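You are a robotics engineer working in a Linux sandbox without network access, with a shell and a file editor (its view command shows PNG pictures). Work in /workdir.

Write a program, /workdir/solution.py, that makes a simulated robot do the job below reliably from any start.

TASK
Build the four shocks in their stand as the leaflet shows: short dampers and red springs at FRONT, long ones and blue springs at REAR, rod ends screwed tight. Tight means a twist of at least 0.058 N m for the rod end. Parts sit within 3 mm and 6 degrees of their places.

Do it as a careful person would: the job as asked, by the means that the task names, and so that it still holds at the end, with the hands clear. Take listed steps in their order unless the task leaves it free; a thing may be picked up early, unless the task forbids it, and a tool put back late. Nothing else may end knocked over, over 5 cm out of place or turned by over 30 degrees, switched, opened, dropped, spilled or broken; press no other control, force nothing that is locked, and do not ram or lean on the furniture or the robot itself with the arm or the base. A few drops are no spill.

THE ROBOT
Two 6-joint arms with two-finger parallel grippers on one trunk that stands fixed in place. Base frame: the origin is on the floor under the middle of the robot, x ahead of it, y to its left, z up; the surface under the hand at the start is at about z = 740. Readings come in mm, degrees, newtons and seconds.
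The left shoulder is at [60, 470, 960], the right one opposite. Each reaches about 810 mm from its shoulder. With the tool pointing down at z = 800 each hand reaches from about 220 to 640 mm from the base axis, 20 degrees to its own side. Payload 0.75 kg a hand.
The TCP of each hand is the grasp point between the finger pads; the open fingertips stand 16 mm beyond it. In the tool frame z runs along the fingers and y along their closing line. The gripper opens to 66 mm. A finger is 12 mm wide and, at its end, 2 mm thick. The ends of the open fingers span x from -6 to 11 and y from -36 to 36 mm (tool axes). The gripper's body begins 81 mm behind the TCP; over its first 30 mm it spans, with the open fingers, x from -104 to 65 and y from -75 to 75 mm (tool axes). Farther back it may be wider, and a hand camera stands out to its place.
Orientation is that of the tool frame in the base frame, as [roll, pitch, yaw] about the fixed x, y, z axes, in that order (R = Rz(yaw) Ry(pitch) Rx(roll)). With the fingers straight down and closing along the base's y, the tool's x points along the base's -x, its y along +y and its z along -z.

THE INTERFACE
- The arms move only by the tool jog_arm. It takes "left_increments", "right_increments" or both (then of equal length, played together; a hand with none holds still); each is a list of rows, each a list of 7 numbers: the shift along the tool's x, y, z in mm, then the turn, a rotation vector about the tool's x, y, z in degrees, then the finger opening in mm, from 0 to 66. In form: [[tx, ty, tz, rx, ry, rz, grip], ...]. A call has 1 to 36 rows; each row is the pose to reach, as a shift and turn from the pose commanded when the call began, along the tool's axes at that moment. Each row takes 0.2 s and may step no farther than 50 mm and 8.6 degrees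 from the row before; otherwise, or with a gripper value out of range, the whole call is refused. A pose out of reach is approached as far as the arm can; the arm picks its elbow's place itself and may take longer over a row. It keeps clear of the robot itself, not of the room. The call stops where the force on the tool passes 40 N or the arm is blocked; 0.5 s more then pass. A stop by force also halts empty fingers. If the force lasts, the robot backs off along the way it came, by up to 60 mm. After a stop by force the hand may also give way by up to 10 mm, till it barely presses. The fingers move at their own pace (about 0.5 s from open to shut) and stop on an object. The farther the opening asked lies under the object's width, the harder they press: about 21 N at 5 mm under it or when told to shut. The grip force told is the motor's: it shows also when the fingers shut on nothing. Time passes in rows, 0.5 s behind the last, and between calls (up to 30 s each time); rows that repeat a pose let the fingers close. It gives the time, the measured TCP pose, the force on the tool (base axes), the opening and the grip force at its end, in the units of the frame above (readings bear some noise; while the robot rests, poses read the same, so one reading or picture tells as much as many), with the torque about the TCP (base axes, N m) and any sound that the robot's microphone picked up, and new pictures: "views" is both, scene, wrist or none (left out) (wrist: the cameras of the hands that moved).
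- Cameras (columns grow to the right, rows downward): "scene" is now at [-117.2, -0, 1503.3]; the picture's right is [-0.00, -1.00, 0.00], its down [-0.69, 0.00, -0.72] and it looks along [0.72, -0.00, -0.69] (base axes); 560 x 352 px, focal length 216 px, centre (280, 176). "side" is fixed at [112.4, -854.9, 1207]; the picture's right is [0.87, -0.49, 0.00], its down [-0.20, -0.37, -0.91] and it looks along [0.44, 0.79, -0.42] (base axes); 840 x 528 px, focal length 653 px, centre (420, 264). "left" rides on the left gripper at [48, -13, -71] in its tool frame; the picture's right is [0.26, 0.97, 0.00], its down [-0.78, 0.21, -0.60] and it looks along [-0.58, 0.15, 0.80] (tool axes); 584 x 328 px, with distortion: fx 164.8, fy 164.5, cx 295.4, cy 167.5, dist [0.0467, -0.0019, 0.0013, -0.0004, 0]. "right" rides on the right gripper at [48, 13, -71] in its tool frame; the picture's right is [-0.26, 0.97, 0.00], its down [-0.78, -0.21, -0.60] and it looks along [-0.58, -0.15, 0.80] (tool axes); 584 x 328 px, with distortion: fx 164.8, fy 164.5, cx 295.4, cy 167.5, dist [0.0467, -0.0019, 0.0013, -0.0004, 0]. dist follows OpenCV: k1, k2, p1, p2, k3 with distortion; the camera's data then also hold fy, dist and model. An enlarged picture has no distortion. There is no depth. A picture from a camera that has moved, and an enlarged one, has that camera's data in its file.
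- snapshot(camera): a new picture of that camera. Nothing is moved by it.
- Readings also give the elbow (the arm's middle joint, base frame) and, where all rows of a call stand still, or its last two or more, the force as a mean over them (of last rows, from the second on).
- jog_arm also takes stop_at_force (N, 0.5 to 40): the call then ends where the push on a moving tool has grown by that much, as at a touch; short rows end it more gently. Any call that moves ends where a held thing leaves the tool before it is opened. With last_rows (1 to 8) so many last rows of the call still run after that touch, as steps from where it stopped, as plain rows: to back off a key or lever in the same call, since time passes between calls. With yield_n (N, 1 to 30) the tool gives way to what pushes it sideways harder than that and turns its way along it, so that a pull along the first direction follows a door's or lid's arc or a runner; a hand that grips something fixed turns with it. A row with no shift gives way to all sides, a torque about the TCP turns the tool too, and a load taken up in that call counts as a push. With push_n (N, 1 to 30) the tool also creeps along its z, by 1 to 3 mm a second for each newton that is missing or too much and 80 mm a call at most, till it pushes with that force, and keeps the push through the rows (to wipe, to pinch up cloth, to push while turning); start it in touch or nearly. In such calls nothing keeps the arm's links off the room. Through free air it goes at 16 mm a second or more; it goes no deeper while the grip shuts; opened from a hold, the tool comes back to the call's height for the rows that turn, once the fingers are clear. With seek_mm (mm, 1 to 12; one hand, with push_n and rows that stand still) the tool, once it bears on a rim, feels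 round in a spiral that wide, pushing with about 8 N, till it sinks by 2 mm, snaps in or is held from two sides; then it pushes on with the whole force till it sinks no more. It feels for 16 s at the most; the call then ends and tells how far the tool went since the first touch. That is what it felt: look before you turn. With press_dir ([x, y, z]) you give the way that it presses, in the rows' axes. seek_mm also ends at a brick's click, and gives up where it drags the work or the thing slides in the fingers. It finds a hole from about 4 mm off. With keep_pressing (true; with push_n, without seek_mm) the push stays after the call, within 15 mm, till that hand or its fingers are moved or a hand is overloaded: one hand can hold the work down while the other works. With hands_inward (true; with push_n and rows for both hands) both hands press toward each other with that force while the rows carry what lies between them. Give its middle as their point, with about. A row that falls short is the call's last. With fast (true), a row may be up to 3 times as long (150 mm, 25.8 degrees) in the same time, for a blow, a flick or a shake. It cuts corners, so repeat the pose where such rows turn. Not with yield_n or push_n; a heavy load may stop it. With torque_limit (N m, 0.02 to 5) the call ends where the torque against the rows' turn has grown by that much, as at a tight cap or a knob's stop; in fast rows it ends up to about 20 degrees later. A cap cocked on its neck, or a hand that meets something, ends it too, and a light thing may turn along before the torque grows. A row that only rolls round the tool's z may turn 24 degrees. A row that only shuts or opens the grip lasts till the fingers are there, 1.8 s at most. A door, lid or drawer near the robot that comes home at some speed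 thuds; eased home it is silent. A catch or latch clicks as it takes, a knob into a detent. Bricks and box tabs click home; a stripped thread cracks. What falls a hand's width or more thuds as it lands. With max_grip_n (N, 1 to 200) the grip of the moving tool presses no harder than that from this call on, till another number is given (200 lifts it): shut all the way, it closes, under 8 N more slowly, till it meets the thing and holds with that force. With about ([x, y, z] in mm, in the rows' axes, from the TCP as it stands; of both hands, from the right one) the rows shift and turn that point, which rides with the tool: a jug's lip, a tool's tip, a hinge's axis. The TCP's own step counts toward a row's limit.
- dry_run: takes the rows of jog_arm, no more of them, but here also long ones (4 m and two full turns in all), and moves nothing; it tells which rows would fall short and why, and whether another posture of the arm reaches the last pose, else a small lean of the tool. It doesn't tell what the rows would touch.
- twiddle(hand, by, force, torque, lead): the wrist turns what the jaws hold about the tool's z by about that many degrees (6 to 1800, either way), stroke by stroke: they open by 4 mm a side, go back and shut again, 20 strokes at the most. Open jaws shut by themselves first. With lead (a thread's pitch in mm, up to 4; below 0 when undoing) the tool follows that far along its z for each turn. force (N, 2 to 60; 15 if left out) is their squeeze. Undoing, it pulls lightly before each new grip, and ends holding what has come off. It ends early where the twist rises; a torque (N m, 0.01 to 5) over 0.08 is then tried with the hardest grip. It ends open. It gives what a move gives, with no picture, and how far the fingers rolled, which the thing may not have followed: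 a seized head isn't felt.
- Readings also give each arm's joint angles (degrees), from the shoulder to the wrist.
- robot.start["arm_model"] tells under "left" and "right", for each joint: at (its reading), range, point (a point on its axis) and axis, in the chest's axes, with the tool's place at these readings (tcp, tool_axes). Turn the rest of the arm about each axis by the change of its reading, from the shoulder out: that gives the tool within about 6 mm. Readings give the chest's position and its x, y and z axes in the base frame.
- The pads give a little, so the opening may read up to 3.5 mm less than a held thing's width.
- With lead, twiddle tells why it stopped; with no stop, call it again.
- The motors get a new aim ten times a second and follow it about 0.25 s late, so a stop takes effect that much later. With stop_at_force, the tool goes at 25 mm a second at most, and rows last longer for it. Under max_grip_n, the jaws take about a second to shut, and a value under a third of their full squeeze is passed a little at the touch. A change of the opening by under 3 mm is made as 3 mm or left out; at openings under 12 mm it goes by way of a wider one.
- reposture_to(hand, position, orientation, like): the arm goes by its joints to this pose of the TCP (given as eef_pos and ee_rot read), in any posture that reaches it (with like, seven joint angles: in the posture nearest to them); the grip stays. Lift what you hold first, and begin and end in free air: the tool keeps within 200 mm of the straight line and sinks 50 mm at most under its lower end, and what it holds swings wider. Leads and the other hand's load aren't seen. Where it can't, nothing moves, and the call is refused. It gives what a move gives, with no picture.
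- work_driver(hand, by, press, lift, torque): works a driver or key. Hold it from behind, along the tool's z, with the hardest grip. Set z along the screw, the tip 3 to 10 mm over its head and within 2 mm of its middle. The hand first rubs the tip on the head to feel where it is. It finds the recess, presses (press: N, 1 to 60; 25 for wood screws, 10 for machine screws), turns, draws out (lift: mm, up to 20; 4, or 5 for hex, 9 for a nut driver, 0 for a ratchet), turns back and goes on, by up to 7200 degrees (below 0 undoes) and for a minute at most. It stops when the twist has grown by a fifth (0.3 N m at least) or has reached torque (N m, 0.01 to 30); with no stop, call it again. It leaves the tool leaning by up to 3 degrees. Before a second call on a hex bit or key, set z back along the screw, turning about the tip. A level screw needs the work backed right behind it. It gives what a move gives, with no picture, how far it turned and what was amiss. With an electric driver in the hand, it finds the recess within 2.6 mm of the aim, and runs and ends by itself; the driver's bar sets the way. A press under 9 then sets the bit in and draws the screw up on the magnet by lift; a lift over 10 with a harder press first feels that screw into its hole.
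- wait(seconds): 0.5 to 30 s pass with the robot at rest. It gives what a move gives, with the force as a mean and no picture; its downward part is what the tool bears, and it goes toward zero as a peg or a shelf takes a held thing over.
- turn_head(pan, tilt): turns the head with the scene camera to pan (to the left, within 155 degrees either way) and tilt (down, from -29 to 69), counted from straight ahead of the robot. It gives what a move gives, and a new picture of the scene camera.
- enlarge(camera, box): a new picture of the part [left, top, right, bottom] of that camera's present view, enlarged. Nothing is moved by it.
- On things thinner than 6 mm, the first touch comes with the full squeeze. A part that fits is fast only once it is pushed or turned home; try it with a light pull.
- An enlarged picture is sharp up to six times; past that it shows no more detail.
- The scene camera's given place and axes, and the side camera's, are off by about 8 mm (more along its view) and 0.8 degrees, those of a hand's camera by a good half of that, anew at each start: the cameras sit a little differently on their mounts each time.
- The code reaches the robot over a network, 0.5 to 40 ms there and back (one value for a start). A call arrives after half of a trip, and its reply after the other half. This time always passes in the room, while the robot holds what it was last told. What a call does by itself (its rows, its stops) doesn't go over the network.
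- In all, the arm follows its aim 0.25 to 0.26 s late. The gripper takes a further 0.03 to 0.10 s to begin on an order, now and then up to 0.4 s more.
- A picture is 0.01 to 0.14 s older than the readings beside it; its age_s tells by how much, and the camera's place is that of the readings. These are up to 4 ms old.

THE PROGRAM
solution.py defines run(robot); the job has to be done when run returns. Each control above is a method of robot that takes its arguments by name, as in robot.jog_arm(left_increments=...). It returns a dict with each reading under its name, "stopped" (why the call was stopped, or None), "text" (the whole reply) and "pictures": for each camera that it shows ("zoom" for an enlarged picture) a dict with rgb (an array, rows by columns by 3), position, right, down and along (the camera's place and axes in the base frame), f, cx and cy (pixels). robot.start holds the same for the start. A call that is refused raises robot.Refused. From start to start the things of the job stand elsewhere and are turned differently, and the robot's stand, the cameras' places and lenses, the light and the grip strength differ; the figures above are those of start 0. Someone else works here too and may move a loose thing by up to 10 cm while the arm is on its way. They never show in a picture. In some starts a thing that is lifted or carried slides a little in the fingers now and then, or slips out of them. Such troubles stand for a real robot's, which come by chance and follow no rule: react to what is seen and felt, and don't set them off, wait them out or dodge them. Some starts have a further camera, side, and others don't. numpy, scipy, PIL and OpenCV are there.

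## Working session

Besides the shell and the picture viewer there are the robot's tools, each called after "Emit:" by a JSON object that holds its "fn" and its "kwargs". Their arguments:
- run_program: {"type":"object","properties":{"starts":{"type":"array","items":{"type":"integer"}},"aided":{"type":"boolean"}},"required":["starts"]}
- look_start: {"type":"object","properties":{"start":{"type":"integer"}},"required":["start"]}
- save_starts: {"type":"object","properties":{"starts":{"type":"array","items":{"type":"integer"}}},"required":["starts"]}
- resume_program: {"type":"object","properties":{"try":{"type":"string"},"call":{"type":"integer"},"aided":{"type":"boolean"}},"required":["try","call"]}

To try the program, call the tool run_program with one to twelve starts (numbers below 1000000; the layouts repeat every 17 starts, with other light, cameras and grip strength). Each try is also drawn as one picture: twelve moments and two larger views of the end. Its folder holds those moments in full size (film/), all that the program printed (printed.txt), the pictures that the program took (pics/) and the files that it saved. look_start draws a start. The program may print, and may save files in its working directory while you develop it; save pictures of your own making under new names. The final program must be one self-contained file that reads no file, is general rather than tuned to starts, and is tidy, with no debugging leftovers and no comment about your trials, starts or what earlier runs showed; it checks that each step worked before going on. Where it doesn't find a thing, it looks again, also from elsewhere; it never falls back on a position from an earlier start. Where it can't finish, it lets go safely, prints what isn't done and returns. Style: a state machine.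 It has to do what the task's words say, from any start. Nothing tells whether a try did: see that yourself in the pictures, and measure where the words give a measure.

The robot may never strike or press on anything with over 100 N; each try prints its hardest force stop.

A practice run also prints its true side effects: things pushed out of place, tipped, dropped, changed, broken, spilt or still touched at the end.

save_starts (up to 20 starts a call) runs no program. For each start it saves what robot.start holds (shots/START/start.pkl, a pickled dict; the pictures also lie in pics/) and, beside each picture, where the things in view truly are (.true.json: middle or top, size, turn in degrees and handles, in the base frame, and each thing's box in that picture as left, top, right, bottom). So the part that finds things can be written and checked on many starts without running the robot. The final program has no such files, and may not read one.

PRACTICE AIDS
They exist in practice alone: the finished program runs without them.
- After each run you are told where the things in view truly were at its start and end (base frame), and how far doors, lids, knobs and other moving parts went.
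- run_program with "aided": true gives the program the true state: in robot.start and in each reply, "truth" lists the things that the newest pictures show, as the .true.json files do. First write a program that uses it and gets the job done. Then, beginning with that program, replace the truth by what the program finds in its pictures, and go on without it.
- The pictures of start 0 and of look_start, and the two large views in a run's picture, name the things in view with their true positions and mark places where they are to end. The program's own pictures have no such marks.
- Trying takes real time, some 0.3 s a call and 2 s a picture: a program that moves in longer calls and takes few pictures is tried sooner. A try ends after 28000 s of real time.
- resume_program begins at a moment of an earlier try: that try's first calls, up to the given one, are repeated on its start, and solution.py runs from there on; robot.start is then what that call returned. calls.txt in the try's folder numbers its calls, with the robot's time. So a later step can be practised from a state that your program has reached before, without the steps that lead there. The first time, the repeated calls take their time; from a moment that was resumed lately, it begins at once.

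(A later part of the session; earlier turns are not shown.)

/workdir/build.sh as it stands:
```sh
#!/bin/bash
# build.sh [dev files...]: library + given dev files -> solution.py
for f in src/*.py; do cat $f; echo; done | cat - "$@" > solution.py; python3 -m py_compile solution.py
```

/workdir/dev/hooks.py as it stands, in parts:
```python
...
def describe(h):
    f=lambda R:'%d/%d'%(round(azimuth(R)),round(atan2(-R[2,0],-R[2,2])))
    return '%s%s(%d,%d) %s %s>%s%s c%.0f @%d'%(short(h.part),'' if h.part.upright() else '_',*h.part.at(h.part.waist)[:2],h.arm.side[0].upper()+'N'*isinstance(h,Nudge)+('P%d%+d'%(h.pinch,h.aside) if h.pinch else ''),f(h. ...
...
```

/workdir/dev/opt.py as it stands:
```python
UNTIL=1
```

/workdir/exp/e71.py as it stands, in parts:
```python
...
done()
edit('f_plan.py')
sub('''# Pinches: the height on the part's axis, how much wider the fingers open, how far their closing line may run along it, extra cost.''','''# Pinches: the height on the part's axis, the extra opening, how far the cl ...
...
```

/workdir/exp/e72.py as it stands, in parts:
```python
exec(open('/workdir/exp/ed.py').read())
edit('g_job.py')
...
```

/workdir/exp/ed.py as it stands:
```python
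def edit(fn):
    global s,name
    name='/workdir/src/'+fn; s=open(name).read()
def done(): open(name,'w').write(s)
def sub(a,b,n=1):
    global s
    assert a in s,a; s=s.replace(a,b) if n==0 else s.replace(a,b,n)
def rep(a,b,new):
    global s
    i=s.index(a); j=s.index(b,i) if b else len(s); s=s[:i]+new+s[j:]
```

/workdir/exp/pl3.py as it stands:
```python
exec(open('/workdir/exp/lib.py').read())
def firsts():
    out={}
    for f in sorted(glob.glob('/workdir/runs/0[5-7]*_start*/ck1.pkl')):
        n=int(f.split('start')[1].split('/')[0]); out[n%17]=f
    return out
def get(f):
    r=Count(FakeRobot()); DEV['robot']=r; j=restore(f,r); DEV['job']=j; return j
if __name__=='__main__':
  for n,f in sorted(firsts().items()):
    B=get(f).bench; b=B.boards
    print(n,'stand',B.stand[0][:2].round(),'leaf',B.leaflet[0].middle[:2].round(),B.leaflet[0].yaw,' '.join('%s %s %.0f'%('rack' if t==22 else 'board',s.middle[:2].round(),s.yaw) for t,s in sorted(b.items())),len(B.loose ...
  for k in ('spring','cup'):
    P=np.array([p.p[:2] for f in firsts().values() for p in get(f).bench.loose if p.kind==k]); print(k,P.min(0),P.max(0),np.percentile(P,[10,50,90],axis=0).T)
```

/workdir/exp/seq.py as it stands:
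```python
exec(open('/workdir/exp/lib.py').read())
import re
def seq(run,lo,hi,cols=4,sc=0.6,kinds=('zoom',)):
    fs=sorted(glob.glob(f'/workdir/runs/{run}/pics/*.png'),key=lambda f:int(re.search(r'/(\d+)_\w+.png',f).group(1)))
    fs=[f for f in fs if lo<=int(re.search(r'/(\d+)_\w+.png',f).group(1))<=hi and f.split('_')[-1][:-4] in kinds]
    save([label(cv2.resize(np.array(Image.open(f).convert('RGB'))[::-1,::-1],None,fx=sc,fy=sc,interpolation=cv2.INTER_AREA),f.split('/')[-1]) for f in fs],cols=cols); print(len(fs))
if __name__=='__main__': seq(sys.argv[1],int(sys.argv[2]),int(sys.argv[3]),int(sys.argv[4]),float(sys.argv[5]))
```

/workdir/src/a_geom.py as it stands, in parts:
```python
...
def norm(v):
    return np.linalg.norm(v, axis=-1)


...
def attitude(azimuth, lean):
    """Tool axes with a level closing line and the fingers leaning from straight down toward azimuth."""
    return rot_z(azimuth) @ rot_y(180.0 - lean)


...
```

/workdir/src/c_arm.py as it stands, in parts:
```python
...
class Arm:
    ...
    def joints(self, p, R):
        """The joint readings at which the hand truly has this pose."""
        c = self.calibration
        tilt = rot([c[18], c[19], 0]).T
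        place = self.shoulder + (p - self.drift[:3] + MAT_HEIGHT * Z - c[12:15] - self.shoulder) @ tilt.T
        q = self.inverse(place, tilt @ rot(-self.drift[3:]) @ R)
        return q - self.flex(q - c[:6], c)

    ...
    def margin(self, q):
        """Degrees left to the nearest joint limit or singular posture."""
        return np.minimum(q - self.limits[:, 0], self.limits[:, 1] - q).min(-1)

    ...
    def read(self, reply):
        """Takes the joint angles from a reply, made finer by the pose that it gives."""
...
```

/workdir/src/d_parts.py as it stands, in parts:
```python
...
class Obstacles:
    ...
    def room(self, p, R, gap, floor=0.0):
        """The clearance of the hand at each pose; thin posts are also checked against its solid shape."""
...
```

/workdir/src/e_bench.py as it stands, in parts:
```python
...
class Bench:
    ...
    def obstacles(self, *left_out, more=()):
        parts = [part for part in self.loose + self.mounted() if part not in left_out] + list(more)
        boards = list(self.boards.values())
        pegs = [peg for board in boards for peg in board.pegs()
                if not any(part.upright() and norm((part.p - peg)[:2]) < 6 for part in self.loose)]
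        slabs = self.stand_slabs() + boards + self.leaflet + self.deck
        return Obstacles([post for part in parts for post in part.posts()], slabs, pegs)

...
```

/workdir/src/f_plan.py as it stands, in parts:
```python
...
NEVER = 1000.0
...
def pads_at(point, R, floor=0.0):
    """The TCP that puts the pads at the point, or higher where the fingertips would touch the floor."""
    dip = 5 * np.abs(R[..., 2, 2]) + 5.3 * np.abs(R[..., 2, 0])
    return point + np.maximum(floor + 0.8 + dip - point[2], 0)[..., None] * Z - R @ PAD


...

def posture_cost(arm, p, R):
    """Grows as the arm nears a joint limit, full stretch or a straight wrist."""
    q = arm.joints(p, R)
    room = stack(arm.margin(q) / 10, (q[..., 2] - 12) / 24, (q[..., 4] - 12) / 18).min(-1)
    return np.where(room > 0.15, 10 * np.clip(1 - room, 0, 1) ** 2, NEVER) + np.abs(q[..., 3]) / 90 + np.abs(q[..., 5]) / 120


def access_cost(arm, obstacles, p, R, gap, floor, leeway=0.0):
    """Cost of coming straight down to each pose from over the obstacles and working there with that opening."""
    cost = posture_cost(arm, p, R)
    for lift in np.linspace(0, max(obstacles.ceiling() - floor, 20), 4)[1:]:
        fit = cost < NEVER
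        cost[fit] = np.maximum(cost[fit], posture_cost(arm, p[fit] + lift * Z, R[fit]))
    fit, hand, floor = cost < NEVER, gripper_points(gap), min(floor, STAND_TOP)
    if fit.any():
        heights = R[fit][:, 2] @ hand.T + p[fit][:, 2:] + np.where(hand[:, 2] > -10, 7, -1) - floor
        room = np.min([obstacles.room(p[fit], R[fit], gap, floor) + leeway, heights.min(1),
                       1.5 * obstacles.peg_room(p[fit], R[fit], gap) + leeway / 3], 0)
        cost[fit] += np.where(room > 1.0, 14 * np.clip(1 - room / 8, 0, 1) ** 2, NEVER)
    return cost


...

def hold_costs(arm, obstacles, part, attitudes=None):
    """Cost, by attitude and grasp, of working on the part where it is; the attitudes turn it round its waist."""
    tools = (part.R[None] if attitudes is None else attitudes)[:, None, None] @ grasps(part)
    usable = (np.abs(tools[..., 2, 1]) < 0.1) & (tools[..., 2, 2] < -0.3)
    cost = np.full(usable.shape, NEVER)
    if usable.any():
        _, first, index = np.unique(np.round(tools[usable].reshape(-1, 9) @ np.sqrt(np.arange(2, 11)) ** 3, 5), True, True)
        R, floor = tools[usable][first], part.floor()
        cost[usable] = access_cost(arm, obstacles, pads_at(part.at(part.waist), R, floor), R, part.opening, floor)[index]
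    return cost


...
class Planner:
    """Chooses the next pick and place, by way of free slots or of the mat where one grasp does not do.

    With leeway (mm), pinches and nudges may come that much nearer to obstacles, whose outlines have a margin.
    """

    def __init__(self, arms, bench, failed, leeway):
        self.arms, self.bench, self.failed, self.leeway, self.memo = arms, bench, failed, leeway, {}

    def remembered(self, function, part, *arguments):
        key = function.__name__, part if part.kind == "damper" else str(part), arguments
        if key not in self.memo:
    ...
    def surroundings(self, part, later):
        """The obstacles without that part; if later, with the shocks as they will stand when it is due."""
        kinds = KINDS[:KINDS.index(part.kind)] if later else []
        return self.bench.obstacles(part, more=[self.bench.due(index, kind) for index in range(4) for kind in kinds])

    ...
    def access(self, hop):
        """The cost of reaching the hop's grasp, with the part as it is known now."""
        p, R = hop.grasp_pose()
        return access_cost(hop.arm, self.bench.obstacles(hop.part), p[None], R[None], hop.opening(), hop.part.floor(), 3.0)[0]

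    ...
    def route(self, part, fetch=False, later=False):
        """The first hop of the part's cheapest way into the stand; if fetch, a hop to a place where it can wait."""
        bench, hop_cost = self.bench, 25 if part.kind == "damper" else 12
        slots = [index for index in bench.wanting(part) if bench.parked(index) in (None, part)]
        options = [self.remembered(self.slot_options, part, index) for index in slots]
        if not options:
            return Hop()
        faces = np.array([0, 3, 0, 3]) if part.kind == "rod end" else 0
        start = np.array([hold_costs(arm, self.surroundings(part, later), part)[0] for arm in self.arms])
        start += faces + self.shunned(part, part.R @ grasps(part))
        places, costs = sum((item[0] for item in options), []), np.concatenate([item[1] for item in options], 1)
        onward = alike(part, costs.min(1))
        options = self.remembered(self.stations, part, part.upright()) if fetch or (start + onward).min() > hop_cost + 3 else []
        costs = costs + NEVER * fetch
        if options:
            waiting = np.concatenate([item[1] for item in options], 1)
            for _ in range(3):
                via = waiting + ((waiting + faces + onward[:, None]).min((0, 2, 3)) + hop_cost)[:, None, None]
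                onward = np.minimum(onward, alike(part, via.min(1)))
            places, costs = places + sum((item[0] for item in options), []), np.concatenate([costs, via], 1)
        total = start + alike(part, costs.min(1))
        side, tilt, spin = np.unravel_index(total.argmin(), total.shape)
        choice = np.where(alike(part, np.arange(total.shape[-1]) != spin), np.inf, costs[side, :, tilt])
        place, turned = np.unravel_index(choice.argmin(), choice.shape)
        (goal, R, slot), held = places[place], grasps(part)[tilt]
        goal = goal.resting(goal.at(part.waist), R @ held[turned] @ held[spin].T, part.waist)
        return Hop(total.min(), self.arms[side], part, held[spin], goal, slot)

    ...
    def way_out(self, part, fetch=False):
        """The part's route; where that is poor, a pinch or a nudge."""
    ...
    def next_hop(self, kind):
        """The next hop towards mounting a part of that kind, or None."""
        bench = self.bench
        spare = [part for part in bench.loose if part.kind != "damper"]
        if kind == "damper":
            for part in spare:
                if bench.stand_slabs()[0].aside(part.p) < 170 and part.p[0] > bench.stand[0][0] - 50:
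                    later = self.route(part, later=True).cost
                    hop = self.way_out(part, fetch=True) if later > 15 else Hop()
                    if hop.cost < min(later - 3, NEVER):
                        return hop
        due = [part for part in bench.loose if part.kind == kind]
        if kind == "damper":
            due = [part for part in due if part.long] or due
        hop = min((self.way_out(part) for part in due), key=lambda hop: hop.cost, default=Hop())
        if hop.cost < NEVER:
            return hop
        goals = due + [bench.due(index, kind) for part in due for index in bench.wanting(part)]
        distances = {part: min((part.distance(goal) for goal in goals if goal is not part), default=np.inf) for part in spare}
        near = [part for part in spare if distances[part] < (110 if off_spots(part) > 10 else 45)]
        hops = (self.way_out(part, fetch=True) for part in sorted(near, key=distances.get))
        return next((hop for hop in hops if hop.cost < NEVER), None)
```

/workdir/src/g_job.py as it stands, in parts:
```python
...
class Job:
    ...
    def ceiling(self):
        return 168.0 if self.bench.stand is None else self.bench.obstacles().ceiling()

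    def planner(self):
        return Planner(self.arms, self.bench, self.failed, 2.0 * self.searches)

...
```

```bash
cd /workdir; cat runs/092_start181/notes.txt | cut -c1-700; cat > exp/c182.py <<'E'
exec(open('/workdir/exp/pl3.py').read().split("if __name__")[0])
for r in ['092_start181','089_start164']:
    j=get(f'/workdir/runs/{r}/ck1.pkl'); P=j.planner(); c=min(j.bench.loose,key=lambda p:norm(p.p[:2]-[607,-5]))
    print(r,c.p,c.R[:,2],'leaf',j.bench.leaflet[0].middle,j.bench.leaflet[0].yaw,j.bench.stand[0],{t:(b.middle,b.yaw) for t,b in j.bench.boards.items()},j.bench.deck[0].middle)
    for A in j.arms: print(A.side,A.shoulder,hold_costs(A,j.bench.obstacles(c),c).min())
E
python3 exp/c182.py; grep -n "class Obstacles" -A75 src/*.py | cut -d- -f3- | head -110
```

```text
calibrated 10 (-0.6,-0.1,0.1,2.0,-0.1,-0.1) (0.6,-1.7,1.8)
calibrated 10 (0.2,-0.1,0.1,-0.6,-3.5,2.1) (-11.2,1.3,1.9)
gone []
gone []
search 4 []
  parts d(612,229,60) D(598,183,68) c(607,-4,7) c(355,-156,7) c(580,-150,7) c(552,-262,7) S(362,68,36) e(460,-272,25) e(468,-314,26) e(475,-355,26) S(431,200,36) s(397,123,28) s(456,287,29) e_(561,-216,4) d(640,318,61) D(625,273,69)
HOP 1 c(607,-4) R 60/50>-38/50(355,-70) c28 @114
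092_start181 [607.22  -4.97   0.23] [-0.  0.  1.] leaf [812.12  28.39   0.  ] 5.0 [505.48 -49.92  25.57] {13.8: (array([ 464.09, -293.09,    0.  ]), 10.491477012634277), 22.0: (array([625.93, 253.55,   0.  ]), -17.24146270751953)} [-5.32 -0.17  0.  ]
right [  60.  -469.9  960. ] 12.59919250769413
left [ 60.  470.1 960. ] 1000.0
089_start164 [607.21  -5.11   0.27] [-0. -0.  1.] leaf [812.12  28.39   0.  ] 5.0 [505.31 -49.75  25.8 ] {13.8: (array([ 463.83, -292.95,    0.  ]), 10.437475204467773), 22.0: (array([626.02, 253.63,   0.  ]), -17.10272979736328)} [-4.83 -0.42  0.  ]
right [  60.  -469.9  960. ] 17.444413021523957
left [ 60.  470.1 960. ] 1000.0
src/d_parts.py:203:class Obstacles:
    """Everything on the mat as upright posts, slabs and the tops of pegs; higher is always clearer."""

    ROOM, PEG = 12.0, 2.2
    TILES = stack(np.arange(5.0, 1000, 10)[:, None], np.arange(-795.0, 800, 10), 0)

    def __init__(self, posts, slabs, pegs=()):
        self.posts, self.slabs, self.pegs = np.array(posts, float).reshape(-1, 4), slabs, np.reshape(pegs, (-1, 3))
        self.tops = np.full(self.TILES.shape[:2], -np.inf)
        self.balls = [np.zeros((0, 4))]
        for x, y, radius, top in self.posts:
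            self.balls += [stack(x, y, np.arange(top - radius, max(top - 48, 0), -6.0), radius),
                           np.c_[ring(radius, top, int(radius / 1.5)) + [x, y, 0], np.zeros(int(radius / 1.5))]]
            low, high = (self.tile(np.array([x, y]) + sign * (radius + self.ROOM)) for sign in (-1, 1))
            area = self.tops[low[0]:high[0] + 1, low[1]:high[1] + 1]
            np.maximum(area, top, out=area)
        self.balls = np.concatenate(self.balls)
        for slab in slabs:
            self.tops = np.maximum(self.tops, np.where(slab.aside(self.TILES) < self.ROOM + 7, slab.top, -np.inf))

    def tile(self, xy):
        return np.clip((xy + [0, 800]) // 10, 0, np.array(self.tops.shape) - 1).astype(int)

    def ceiling(self):
        return self.posts[:, 3].max(initial=131.0) + 14

    def clearance(self, points, floor=0.0):
        """The least distance, up to ROOM, from each set of points to an obstacle that rises above the floor."""
        tile = self.tile(points[..., :2])
        close = points[..., 2] < self.tops[tile[..., 0], tile[..., 1]] + self.ROOM
        near, least = points[close], np.full(close.shape, self.ROOM)
        room = np.full(len(near), self.ROOM)
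        for x, y, radius, top in self.posts:
            some = np.flatnonzero((np.abs(near[:, 0] - x) < radius + self.ROOM) & (np.abs(near[:, 1] - y) < radius + self.ROOM))
            room[some] = np.minimum(room[some], beyond(norm(near[some, :2] - [x, y]) - radius, near[some, 2] - top))
        for slab in self.slabs:
            if slab.top > floor + 3:
                room = np.minimum(room, beyond(slab.aside(near), near[:, 2] - slab.top))
        least[close] = room
        return least.min(-1)

    def room(self, p, R, gap, floor=0.0):
        """The clearance of the hand at each pose; thin posts are also checked against its solid shape."""
        balls = self.balls[norm(self.balls[:, :2] - p[:, :2].mean(0)) < 220 + norm(np.ptp(p, axis=0))]
        local = (balls[:, :3] - p[:, None]) @ R
        close = (np.abs(local[..., 1]) < 95) & (np.abs(local[..., 0] + 24) < 115) & (local[..., 2] < 35)
        least = np.full(close.shape, self.ROOM)
        least[close] = gripper_distance(local[close], gap) - np.broadcast_to(balls[:, 3], close.shape)[close]
        return np.minimum(least.min(-1, initial=self.ROOM), self.clearance(gripper_points(gap) @ R.mT + p[:, None], floor))

    def peg_room(self, p, R, gap):
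        """The clearance of the pegs from the fingers and from the space that these sweep as they close."""
        local = (np.r_[self.pegs - 2 * Z, self.pegs - 5 * Z] - p[:, None]) @ R
        local[..., 1] = np.maximum(np.abs(local[..., 1]), gap / 2 + 1)
        return (gripper_distance(local, gap) - self.PEG).min(-1, initial=self.ROOM)
```

```bash
cd /workdir; sed -n 112,150p runs/091_start181/calls.txt | awk '{printf "%s %s %s; ", $1,$2,$4}'; ls runs/091_start181/pics | grep png | awk -F_ '$1+0>=115 && $1+0<=150' | tr '\n' ' '; python3 exp/seq.py 091_start181 116 140 3 0.7; sed -n 1,135p src/d_parts.py
```

```text
112 118.5 enlarge; 113 123.0 jog_arm; 114 126.1 jog_arm; 115 134.2 jog_arm; 116 136.6 jog_arm; 117 136.6 snapshot; 118 136.7 enlarge; 119 145.9 jog_arm; 120 152.0 jog_arm; 121 157.0 jog_arm; 122 157.0 snapshot; 123 157.1 enlarge; 124 161.9 jog_arm; 125 161.9 snapshot; 126 163.7 jog_arm; 127 165.7 jog_arm; 128 167.2 jog_arm; 129 168.8 jog_arm; 130 169.9 jog_arm; 131 172.4 jog_arm; 132 179.4 jog_arm; 133 181.6 jog_arm; 134 187.7 jog_arm; 135 187.8 snapshot; 136 187.8 enlarge; 137 187.9 snapshot; 138 188.0 enlarge; 139 190.0 jog_arm; 140 191.1 jog_arm; 141 191.8 jog_arm; 142 192.6 jog_arm; 143 193.3 jog_arm; 144 194.1 jog_arm; 145 194.8 jog_arm; 146 195.5 jog_arm; 147 196.3 jog_arm; 148 197.0 jog_arm; 149 197.7 jog_arm; 150 198.5 jog_arm; 115_zoom.png 116_zoom.png 117_zoom.png 118_zoom.png 119_zoom.png 120_zoom.png 121_zoom.png 122_zoom.png 123_zoom.png 124_zoom.png 125_zoom.png 126_zoom.png 127_zoom.png 134_right.png 135_zoom.png 141_left.png 142_zoom.png 144_left.png 13
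# ---------------------------------------------------------------- the parts and the gripper

def ring(radius, z, count=32):
    a = np.arange(count) * 360.0 / count
    return stack(radius * cos(a), radius * sin(a), z)


def lathe(*profile):
    """Corner points of a convex turned piece with these (radius, height) steps."""
    return np.concatenate([ring(radius, z) for radius, z in profile])


def eye(z, *profile):
    """A turned piece on edge at that height, with its bore along x."""
    return lathe(*profile)[:, ::-1] + z * Z


def patch(half_x, half_y, y):
    return np.array([[sx * half_x, y + sy * half_y, 0.0] for sx in (-1, 1) for sy in (-1, 1)])


def block(xs, ys, zs, step):
    """Points over the surface of a box."""
    axes = [np.linspace(low, high, int((high - low) / step) + 2) for low, high in (xs, ys, zs)]
    points = np.stack(np.meshgrid(*axes), -1).reshape(-1, 3)
    return points[((points == points.min(0)) | (points == points.max(0))).any(1)]


PAD = np.array([2.7, 0.0, 11.0])    # middle of the fingertips' pads in the tool frame
FINGER = np.array([[-68, -30, 26, 5, 31], [-40, -27, 26, 4, 29], [-20, -18, 18, 3, 19],
                   [0, -9, 12, 1, 9], [16, -2, 8, 0, 2]], float)    # z, x from, x to, y from, y to
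HAND = [((-40, 30), (-76, 76), (-108, -68)), ((-45, 28), (-32, 32), (-240, -108)),
        ((-117, -55), (-28, 28), (-152, -92)), ((36, 62), (-24, 24), (-90, -71))]
HAND_POINTS = np.concatenate([block(*box, step=24) for box in HAND])


def finger_points(gap, zs=(16, 12, 7, 1, -6, -14, -22, -31, -40, -54, -68)):
    x0, x1, y0, y1 = (np.interp(zs, FINGER[:, 0], column) for column in FINGER.T[1:])
    finger = np.concatenate([stack(x, y + gap / 2, zs) for x in (x0, (x0 + x1) / 2, x1) for y in (y0, y1)])
    return finger, finger * [1, -1, 1]


def gripper_points(gap):
    return np.concatenate([*finger_points(gap), HAND_POINTS])


def beyond(*excess):
    """Signed distance from a box, given how far a point lies outside it along each axis."""
    excess = stack(*excess)
    return norm(np.maximum(excess, 0)) + np.minimum(excess.max(-1), 0)


def gripper_distance(points, gap):
    """How far these points, given in the tool's frame, are from the hand."""
    x, y, z = points[..., 0], np.abs(points[..., 1]), points[..., 2]
    x0, x1, y0, y1 = (np.interp(z, FINGER[:, 0], column) for column in FINGER.T[1:])
    boxes = [((x0, x1), (y0 + gap / 2, y1 + gap / 2), FINGER[[0, -1], 0])] + HAND
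    return np.min([beyond(*(np.maximum(low - v, v - high) for v, (low, high) in zip((x, y, z), box))) for box in boxes], 0)


class Shape:
    """Convex pieces of one colour (None: known by edges alone), and covers that may hide some of their outline.

    On a creased shape the pieces are listed from the top down, and each also shows against those behind it.
    """

    def __init__(self, colour, pieces, covers=(), solid=True, creased=False):
        self.colour, self.pieces, self.covers = colour, list(pieces), list(covers)
        self.solid, self.creased, self.roughness = solid, creased, 0.06 if solid else 0.3


def damper_shape(neck, tab=False):
    pieces = [lathe((9.75, 35), (9.75, neck - 8.5), (6.7, neck - 6.2)), lathe((6.7, neck - 6.2), (5.8, neck))]
    if tab:
        pieces.append(np.array([[x * sx, y * sy, z] for x, y, z in ((3.1, 3.4, 0), (3.1, 6, 3.8), (3.1, 6, 14.7))
                                for sx in (-1, 1) for sy in (-1, 1)]))
    return Shape("black", pieces, [lathe((11.5, 14.7), (11.5, 24.5)), lathe((13, 28), (13, 35))])


CUP = Shape("white", [lathe((12.5, 7.9), (7.05, 14)), lathe((12.5, 3.8), (12.5, 7.9))], creased=True)
CUP_EDGES = Shape(None, [ring(2.3, 14), ring(7.05, 14), *CUP.pieces, lathe((8.75, -0.1), (10, 3.8)), ring(8.75, -0.1)],
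                  creased=True)
STAND_TOP, RACK_TOP, BOARD_TOP = 25.5, 22.0, 13.8
SLOT_PLACES = 56.0 * np.array([1.5, 0.5, -0.5, -1.5])    # along the stand, from FRONT to REAR
STAND = [Shape("red", [patch(19, 12, 56)]), Shape("blue", [patch(19, 12, -56)]),
         Shape("black", [patch(3.9, 6.4, y) for y in SLOT_PLACES])]
ROD_END = Shape("black", [lathe((5.1, 0), (5.5, 0.4), (5.5, 9.7), (3.7, 13)),
                          eye(18, (6.1, -3.7), (7, -2.9), (7, 2.9), (6.1, 3.7))])
KINDS = ["damper", "spring", "cup", "rod end"]    # in the leaflet's order
TAB = 14.7


class Part:
    """A part with its foot at p and its axis along R's z; an eye's bore runs along R's x."""

    def __init__(self, kind, long=False, p=np.zeros(3), R=np.eye(3)):
        self.kind, self.p, self.R = kind, np.array(p, float), R
        self.round = kind in ("spring", "cup")
        self.long = long and kind in ("damper", "spring")
        self.extra = extra = 16.0 * self.long
        self.neck = neck = 73.0 + 12 * self.long
        # Outline as (radius, top) steps; height of its coloured middle; height, gap and opening of its grip.
        self.steps, self.middle, self.waist, self.gaps, self.opening = {
            "damper": ([(6.5, TAB), (13, 35), (9.75, neck), (2, 108 + extra)], 14 + neck / 2, neck - 19, (16.5, 20), 30),
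            "spring": ([(12.5, 58 + extra)], 29 + extra / 2, 44 + extra, (21.5, 25.5), 36),
            "cup": ([(12.5, 9), (9.5, 14)], 9, 9.2, (21.5, 25.5), 36),
            "rod end": ([(5.5, 11), (7, 25)], 9, 18.5, (6, 14.2), 26)}[kind]
        self.height, self.radius = self.steps[-1][1], max(self.steps)[0]
        self.shape = {"damper": damper_shape(neck), "cup": CUP, "rod end": ROD_END,
                      "spring": Shape("blue" if long else "red", [lathe((11.9, 0.3), (11.9, 57.7 + extra))], solid=False)}[kind]
        self.seat = None

    def __str__(self):
        return {"damper": ("short ", "long "), "spring": ("red ", "blue ")}.get(self.kind, [""])[self.long] + self.kind

    def detail(self, held=False):
        """The shape by which the part is measured; a standing damper's tab is hidden in its slot."""
        if self.kind == "damper" and (held or not self.upright()):
            return damper_shape(self.neck, tab=True)
        return CUP_EDGES if self.kind == "cup" else self.shape

    def moved(self, p, R):
        part = copy.copy(self)
        part.p, part.R = np.array(p, float), R
        return part

    def hull(self):
        """Sets of points round the part as it stands, one for each step of its outline."""
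        bottoms = [0] + [top for _, top in self.steps]
        return [lathe((radius, bottom), (radius, top)) @ self.R.T + self.p for (radius, top), bottom in zip(self.steps, bottoms)]

    def in_hand(self):
        return np.concatenate(self.moved(*self.seat).hull())

    def at(self, height):
```

View /workdir/v/a.png

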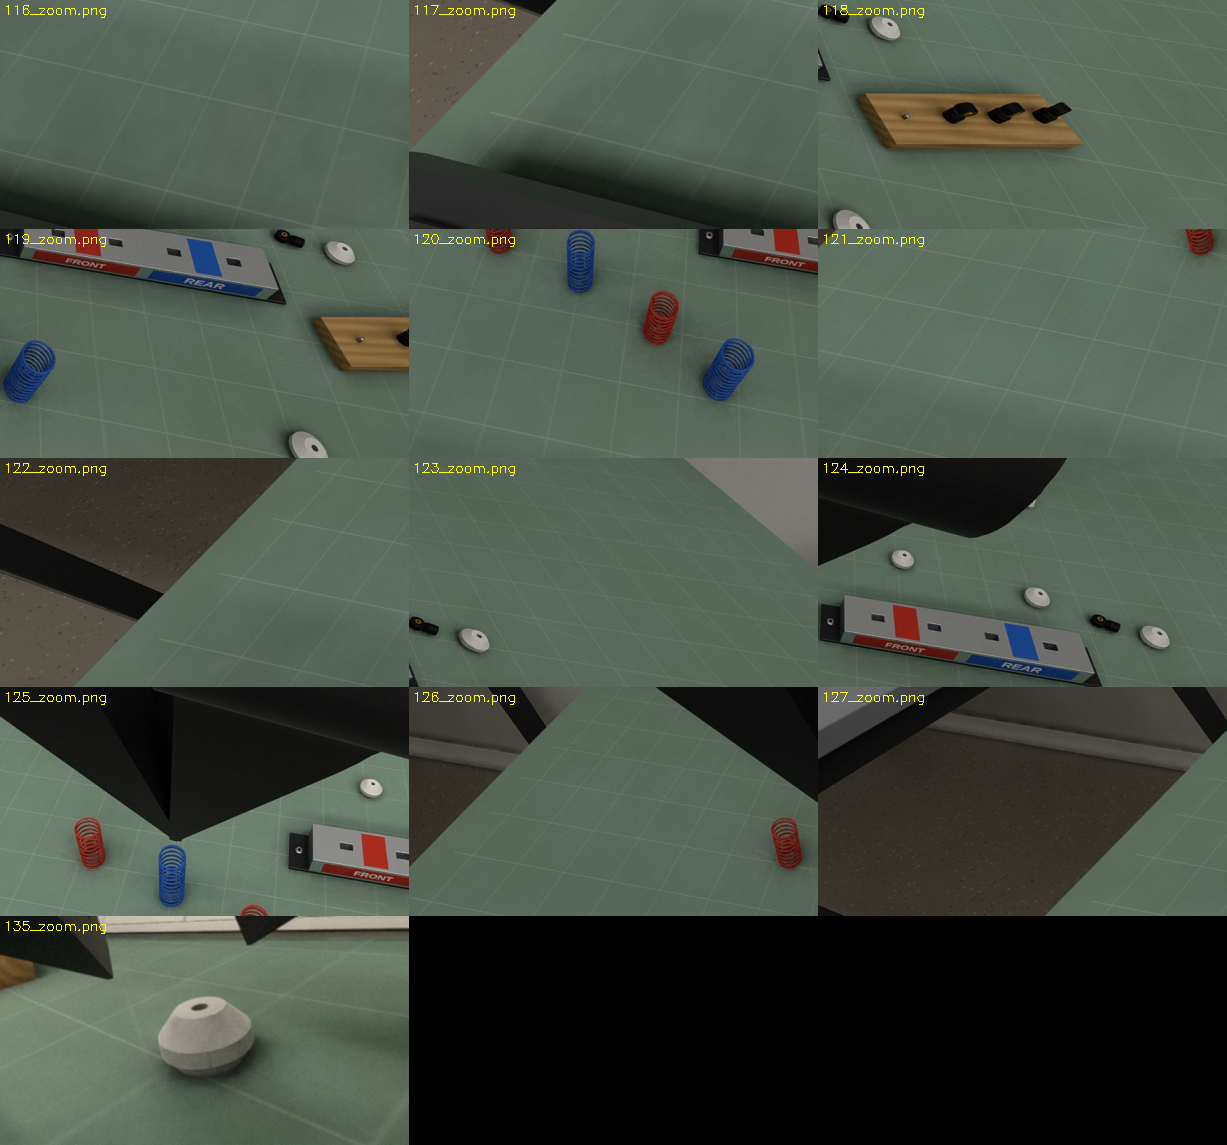

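```bash
cd /workdir; printf 'UNTIL=3\nRESUME="/workdir/runs/092_start181/ck1.pkl"\n' > dev/opt.py; ./build.sh dev/hooks.py dev/opt.py; cat >> solution.py <<'E'
_pick0=Job.pick
def _pick(self): return _pick0(self) if self.hops<2 else None
_pick.__name__='pick'; Job.pick=_pick
E
cat > exp/c183.py <<'E'
exec(open('/workdir/exp/pl3.py').read().split("if __name__")[0])
j=get('/workdir/runs/092_start181/ck1.pkl'); c=min(j.bench.loose,key=lambda p:norm(p.p[:2]-[607,-5])); p0=c.p.copy(); A=j.arms[0]
for dy in (-4,-2,0,2,4):
    row=[]
    for dx in (-4,-2,0,2,4):
        c.p=p0+[dx,dy,0]; h=hold_costs(A,j.bench.obstacles(c),c); row.append('%.0f/%d'%(h.min(),(h<NEVER).sum()))
    print(dy,row)
E
python3 exp/c183.py; sed -n 135,202p src/d_parts.py
```

```text
-4 ['6/4', '7/3', '12/1', '11/2', '13/3']
-2 ['7/3', '11/1', '12/1', '12/2', '13/2']
0 ['12/1', '12/1', '13/1', '18/1', '14/2']
2 ['12/1', '12/1', '1000/0', '18/1', '15/1']
4 ['13/1', '1000/0', '1000/0', '1000/0', '15/1']
    def at(self, height):
        return self.p + height * self.R[:, 2]

    def ends(self):
        """The ends of the stretch by which the part is recognised."""
        return [self.at(35 * (self.kind == "damper" and self.upright())), self.at(min(self.height, self.neck))]

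    def upright(self):
        return self.R[2, 2] > 0.9

    def beads(self):
        """The part as a row of balls: x, y, z and radius."""
        heights = np.linspace(4, self.height - 4, int(self.height / 8) + 1)
        return np.array([[*self.at(h), next(radius for radius, top in self.steps if top >= h)] for h in heights])

    def posts(self):
        """The part as upright posts: rows of x, y, radius and top."""
        if self.upright():
            return [[*self.at(top)[:2], radius, self.at(top)[2]] for radius, top in self.steps]
        return [[x, y, radius, z + radius] for x, y, z, radius in self.beads()]

    def distance(self, other):
        a, b = self.beads()[:, None], other.beads()
        return (norm(a[..., :3] - b[..., :3]) - a[..., 3] - b[..., 3]).min()

    def rests(self):
        """The ways in which the part may rest, the usual one first: its middle's height over the floor, and attitudes."""
        def turned(tilt, period=360, roll=0):
            return rot_z(np.arange(0, period, 15.0)) @ rot_y(tilt) @ rot_z(roll)

        upright = np.eye(3)[None]
        return {"damper": [(self.middle - TAB, upright), (11.3, turned(95))],
                "spring": [(self.middle, upright), (12.5, turned(90))],
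                "cup": [(self.middle, upright), (12.6, turned(45)), (12.5, turned(90)), (8.5, turned(130)),
                        (5.0, rot_y(180)[None])],
                "rod end": [(self.middle, turned(0, 180)), (5.1, turned(95)), (6.2, turned(85, roll=90))]}[self.kind]

    def resting(self, point, R, height=None):
        """The part with that attitude and with its middle, or that height of its axis, at the point."""
        return self.moved(point - (self.middle if height is None else height) * R[:, 2], R)

    def floor(self):
        pieces = [piece @ self.R.T + self.p for piece in ROD_END.pieces] if self.kind == "rod end" else self.hull()
        return max(np.concatenate(pieces)[:, 2].min(), 0.0)


class Slab:
    """A block on the mat; with a slope it leans back along its own x."""

    def __init__(self, middle, yaw, half, top, slope=0.0):
        self.middle, self.yaw, self.half, self.top, self.slope = middle * [1, 1, 0], yaw, half, top, slope

    def aside(self, points):
        u, v, z = np.moveaxis((points - self.middle) @ rot_z(self.yaw), -1, 0)
        return np.maximum(np.abs(u - self.slope * z) - self.half[0], np.abs(v) - self.half[1])

    def pegs(self):
        along = heading(self.yaw + 90)
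        return [self.middle + y * along + (self.top + 6) * Z for y in (-63, -21, 21, 63) if self.top == BOARD_TOP]

    def holes(self):
        """The places of the dampers in the rack, whose outline comes out too deep when seen from the front."""
        return [self.middle + rot_z(self.yaw) @ [-4, y, self.top] for y in (-72, -24, 24, 72) if self.top == RACK_TOP]

    def corners(self):
        return np.concatenate([patch(*self.half, 0) + z * Z for z in (0, self.top)]) @ rot_z(self.yaw).T + self.middle
```

Emit:
{"fn": "resume_program", "kwargs": {"try": "092_start181", "call": 114}}

```text
start 181: the program ran to its end; ended at 189 s after 47 calls; force stops 0; side effects: none; picture: runs/093_start181/film.png
truly, at the start (base frame, mm): short damper middle [614.0, 229.0, 801.0], turned -116.0 degrees; red spring middle [397.0, 123.0, 769.0], turned -67.0 degrees; spring cup middle [607.0, -5.0, 747.0], turned 79.0 degrees; short damper middle [642.0, 321.0, 801.0], turned -109.0 degrees; red spring middle [456.0, 287.0, 769.0], turned -18.0 degrees; spring cup middle [552.0, -263.0, 747.0], turned 71.0 degrees; long damper middle [628.0, 275.0, 809.0], turned -102.0 degrees; blue spring middle [362.0, 68.0, 777.0], turned 1.0 degrees; spring cup middle [581.0, -151.0, 747.0], turned -105.0 degrees; long damper middle [599.0, 183.0, 809.0], turned -95.0 degrees; blue spring middle [432.0, 200.0, 777.0], turned 113.0 degrees; spring cup middle [355.0, -157.0, 747.0], turned -175.0 degrees; rod end middle [561.0, -216.0, 745.0], turned 158.0 degrees; rod end middle [459.0, -272.0, 766.0], turned -81.0 degrees; rod end middle [467.0, -314.0, 766.0], turned -71.0 degrees; rod end middle [475.0, -355.0, 766.0], turned -61.0 degrees
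truly, at the end (base frame, mm): short damper middle [614.0, 229.0, 801.0], turned -116.0 degrees; red spring middle [397.0, 123.0, 769.0], turned -67.0 degrees; spring cup middle [355.0, -69.0, 747.0], turned -19.0 degrees; short damper middle [642.0, 321.0, 801.0], turned -109.0 degrees; red spring middle [456.0, 287.0, 769.0], turned -18.0 degrees; spring cup middle [552.0, -263.0, 747.0], turned 71.0 degrees; long damper middle [628.0, 275.0, 809.0], turned -102.0 degrees; blue spring middle [362.0, 68.0, 777.0], turned 1.0 degrees; spring cup middle [581.0, -151.0, 747.0], turned -105.0 degrees; long damper middle [599.0, 183.0, 809.0], turned -95.0 degrees; blue spring middle [432.0, 200.0, 777.0], turned 113.0 degrees; spring cup middle [355.0, -157.0, 747.0], turned -175.0 degrees; rod end middle [561.0, -216.0, 745.0], turned 158.0 degrees; rod end middle [459.0, -272.0, 766.0], turned -81.0 degrees; rod end middle [467.0, -314.0, 766.0], turned -71.0 degrees; rod end middle [475.0, -355.0, 766.0], turned -61.0 degrees
Not done: shock 1 from the front lacks its damper, spring, cup, rod end.
Not done: shock 2 from the front lacks its damper, spring, cup, rod end.
Not done: shock 3 from the front lacks its damper, spring, cup, rod end.
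Not done: shock 4 from the front lacks its damper, spring, cup, rod end.
hops 2 calls 161 44 s cpu 7 mem 146 [] [] []
```

```bash
cd /workdir; grep -E "sight|reach|HOP" runs/093_start181/notes.txt; grep -n "def margin" -A6 src/c_arm.py; grep -n "def joints" -A32 src/c_arm.py; cat > exp/c184.py <<'E'
exec(open('/workdir/exp/pl3.py').read().split("if __name__")[0])
j=get('/workdir/runs/092_start181/ck1.pkl'); c=min(j.bench.loose,key=lambda p:norm(p.p[:2]-[607,-5])); c.p=c.p+[0,2,0]; O=j.bench.obstacles(c)
for A in j.arms:
  print(A.side)
  for tilt in (35,40,45,50,55,60):
    row=[]
    for az in A.mirror*np.array([30,37.5,45,52.5,60,67.5,75]):
        R=attitude(az,tilt); p=pads_at(c.at(c.waist),R,0)
        r=[]
        for lift in (0,O.ceiling()):
            q=A.joints(p+lift*Z,R); r.append(min(A.margin(q)/10,(q[2]-12)/24,(q[4]-12)/18))
        row.append('%5.2f %5.2f o%4.1f'%(*r,O.room(p[None],R[None],36,0)[0]))
    print(tilt,' | '.join(row))
E
python3 exp/c184.py
```

```text
HOP 1 c(607,-4) R 60/50>-38/50(355,-70) c28 @114
sight 0.96 1.00 (0.1,0.0,-0.3)
reach 0.37
HOP 2 D(625,273) L -40/60>-22/60#2 c17 @161
115:    def margin(self, q):
116-        """Degrees left to the nearest joint limit or singular posture."""
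117-        return np.minimum(q - self.limits[:, 0], self.limits[:, 1] - q).min(-1)
118-
119-    def calibrate(self):
120-        def misfit(c):
121-            seat, axes = self.camera_in_tool(c)
102:    def joints(self, p, R):
103-        """The joint readings at which the hand truly has this pose."""
104-        c = self.calibration
105-        tilt = rot([c[18], c[19], 0]).T
106-        place = self.shoulder + (p - self.drift[:3] + MAT_HEIGHT * Z - c[12:15] - self.shoulder) @ tilt.T
107-        q = self.inverse(place, tilt @ rot(-self.drift[3:]) @ R)
108-        return q - self.flex(q - c[:6], c)
109-
110-    def links(self, q):
111-        """Points along the arm's two links, in the world."""
112-        elbow, wrist = self.chain(q)[:2]
113-        return self.to_world(np.r_[np.linspace(self.shoulder, elbow, 6), np.linspace(elbow, wrist, 8)], self.calibration)
114-
115-    def margin(self, q):
116-        """Degrees left to the nearest joint limit or singular posture."""
117-        return np.minimum(q - self.limits[:, 0], self.limits[:, 1] - q).min(-1)
118-
119-    def calibrate(self):
120-        def misfit(c):
121-            seat, axes = self.camera_in_tool(c)
122-            rows = [c / self.DOUBT]
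123-            for q, seen_p, seen_R, errors in self.sightings:
124-                p, R = self.model_pose(q, c)
125-                rows.append(np.r_[seen_p - p - R @ seat, rotvec(seen_R @ (R @ axes).T)]
126-                            / np.hypot(errors, [0.3, 0.3, 0.3, 0.08, 0.08, 0.08]))
127-            return np.concatenate(rows)
128-
129-        fit = least_squares(misfit, self.calibration, loss="soft_l1", f_scale=2.0, x_scale=self.DOUBT, max_nfev=15)
130-        self.calibration, self.drift = fit.x, np.zeros(6)
131-
132-    # --- readings and pictures
133-
134-    def read(self, reply):
right
35 -0.95 -0.51 o12.0 | -0.69 -0.51 o12.0 | -0.71 -0.51 o12.0 | -1.09 -0.51 o12.0 | -1.26 -0.51 o12.0 | -1.25 -0.51 o12.0 | -1.25 -0.51 o12.0
40 -0.14  0.30 o 8.6 | -0.03  0.41 o 8.6 | -0.04  0.40 o 8.6 | -0.17  0.27 o 8.6 | -0.45 -0.09 o12.0 | -1.36 -0.51 o12.0 | -1.35 -0.51 o12.0
45  0.18  0.83 o-0.0 |  0.26  0.91 o-0.0 |  0.26  0.90 o-0.0 |  0.15  0.81 o-0.0 | -0.06  0.61 o 8.0 | -0.45  0.24 o12.0 | -1.48 -0.51 o12.0
50  0.25  0.96 o-8.8 | -0.02  0.78 o-8.8 |  0.01  0.80 o-8.8 |  0.31  1.00 o-1.8 |  0.12  0.99 o 3.4 | -0.20  0.71 o12.0 | -0.81  0.20 o12.0
55  0.01  0.51 o-17.6 | -0.43  0.26 o-16.1 | -0.37  0.28 o-9.8 |  0.08  0.56 o-6.7 |  0.20  0.97 o-0.4 | -0.11  1.01 o 6.9 | -0.62  0.60 o 6.9
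60  0.07  0.17 o-20.4 | -0.26 -0.21 o-16.9 | -0.22 -0.17 o-16.9 |  0.13  0.24 o-11.6 |  0.20  0.73 o-0.6 | -0.10  1.24 o-0.2 | -0.58  0.86 o-0.2
left
35 -1.24 -0.51 o12.0 | -1.24 -0.51 o12.0 | -1.24 -0.51 o12.0 | -1.24 -0.51 o12.0 | -1.23 -0.51 o12.0 | -1.23 -0.51 o12.0 | -1.22 -0.51 o12.0
40 -0.90 -0.51 o 8.6 | -0.67 -0.51 o 8.6 | -0.70 -0.51 o 8.6 | -1.04 -0.51 o 8.6 | -1.34 -0.51 o12.0 | -1.34 -0.51 o12.0 | -1.33 -0.51 o12.0
45 -0.25  0.41 o-0.0 | -0.14  0.52 o-0.0 | -0.16  0.50 o-0.0 | -0.30  0.37 o-0.0 | -0.64  0.02 o 8.1 | -1.46 -0.51 o12.0 | -1.45 -0.51 o12.0
50  0.00  0.87 o-8.8 |  0.10  0.95 o-8.8 |  0.08  0.94 o-8.8 | -0.04  0.84 o-1.7 | -0.29  0.62 o 7.6 | -0.79  0.19 o12.0 | -1.58 -0.51 o 6.0
55  0.12  0.83 o-17.6 | -0.11  0.61 o-16.1 | -0.05  0.64 o-9.7 |  0.08  0.91 o-1.8 | -0.15  0.96 o 4.5 | -0.55  0.64 o 6.9 | -1.73 -0.01 o 5.9
60  0.14  0.44 o-20.4 | -0.22  0.11 o-16.9 | -0.14  0.16 o-9.4 |  0.11  0.54 o-1.5 | -0.11  1.03 o-0.2 | -0.48  0.92 o-0.2 | -1.23  0.43 o-1.5
```

```bash
cd /workdir; python3 - <<'E'
exec(open('/workdir/exp/ed.py').read())
edit('f_plan.py')
sub('def posture_cost(arm, p, R):','def posture_cost(arm, p, R, leeway=0.0):')
sub('''    return np.where(room > 0.15, 10 * np.clip(1 - room, 0, 1) ** 2, NEVER) + np.abs(q[..., 3]) / 90 + np.abs(q[..., 5]) / 120''',
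'''    cost = 10 * np.clip(1 - room, 0, 1) ** 2 + np.abs(q[..., 3]) / 90 + np.abs(q[..., 5]) / 120
    return cost + np.where(room > 0.15 - min(leeway, 4) / 30, 0, NEVER)''')
sub('''    cost = posture_cost(arm, p, R)
    for lift''','''    cost = posture_cost(arm, p, R, leeway)
    for lift''')
sub('posture_cost(arm, p[fit] + lift * Z, R[fit]))','posture_cost(arm, p[fit] + lift * Z, R[fit], leeway))')
sub('def hold_costs(arm, obstacles, part, attitudes=None):','def hold_costs(arm, obstacles, part, attitudes=None, leeway=0.0):')
sub('''        cost[usable] = access_cost(arm, obstacles, pads_at(part.at(part.waist), R, floor), R, part.opening, floor)[index]''',
'''        p = pads_at(part.at(part.waist), R, floor)
        cost[usable] = access_cost(arm, obstacles, p, R, part.opening, floor, leeway)[index]''')
sub('''    With leeway (mm), pinches and nudges may come that much nearer to obstacles, whose outlines have a margin.''',
'''    With leeway (mm), the hand may come that much nearer to obstacles, whose outlines have a margin, and to its limits.''')
sub('''hold_costs(arm, self.surroundings(part, later), part)[0] for arm''','''hold_costs(arm, self.surroundings(part, later), part, None, self.leeway)[0] for arm''')
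sub('''                    if hop.cost < min(later - 3, NEVER):''','''                    if min(hop.cost, later) >= NEVER:
                        hop = Planner(self.arms, bench, self.failed, self.leeway + 2.5).way_out(part, fetch=True)
                    if hop.cost < min(later - 3, NEVER):''')
done()
E
python3 - <<'E'
# keep the cost of an unusable posture exactly as it was
exec(open('/workdir/exp/ed.py').read())
edit('f_plan.py')
sub('''    cost = 10 * np.clip(1 - room, 0, 1) ** 2 + np.abs(q[..., 3]) / 90 + np.abs(q[..., 5]) / 120
    return cost + np.where(room > 0.15 - min(leeway, 4) / 30, 0, NEVER)''','''    cramped = np.where(room > 0.15 - min(leeway, 4) / 30, 10 * np.clip(1 - room, 0, 1) ** 2, NEVER)
    return cramped + np.abs(q[..., 3]) / 90 + np.abs(q[..., 5]) / 120''')
done()
E
cat > exp/c185.py <<'E'
exec(open('/workdir/exp/pl3.py').read().split("if __name__")[0])
import time
j=get('/workdir/runs/092_start181/ck1.pkl'); c=min(j.bench.loose,key=lambda p:norm(p.p[:2]-[607,-5])); p0=c.p.copy()
h0=j.planner().next_hop('damper'); print(describe(h0), j.planner().access(h0))
for d in ([0,2],[-2,4],[2,4],[0,7]):
    c.p=p0+[*d,0]; t=time.time(); h=j.planner().next_hop('damper'); print(d,describe(h),'%.1f'%j.planner().access(h),'first plan %.1f'%j.planner().access(h0),'%.0fs'%(time.time()-t))
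E
python3 exp/c185.py; echo "UNTIL=999" > dev/opt.py; python3 final.py
```

```text
c(607,-4) R 60/50>-38/50(355,-70) c28 @114 8.559489169382108
[0, 2] c(607,-2) R 60/50>-38/50(355,-70) c25 @114 9.1 first plan 9.1 4s
[-2, 4] c(605,0) R 60/50>-38/50(355,-70) c25 @114 8.9 first plan 8.9 4s
[2, 4] c(609,0) R 52/50>-38/50(355,-70) c28 @114 11.9 first plan 1001.0 4s
[0, 7] c(607,2) R 45/45>-45/45(355,-70) c29 @114 12.7 first plan 1001.0 4s
undefined set()
never used ['_', '__init__', '__str__']
lines 2388 longest 130 over 130: 0 over 120: 50
```

```bash
cd /workdir; cp solution.py keep/final094.py; rm -rf keep/src094; cp -r src keep/src094; grep -cE "note\(|keep\(|checkpoint|DEV" solution.py; python3 -c "import ast;ast.parse(open('solution.py').read())"
```

```text
0
```

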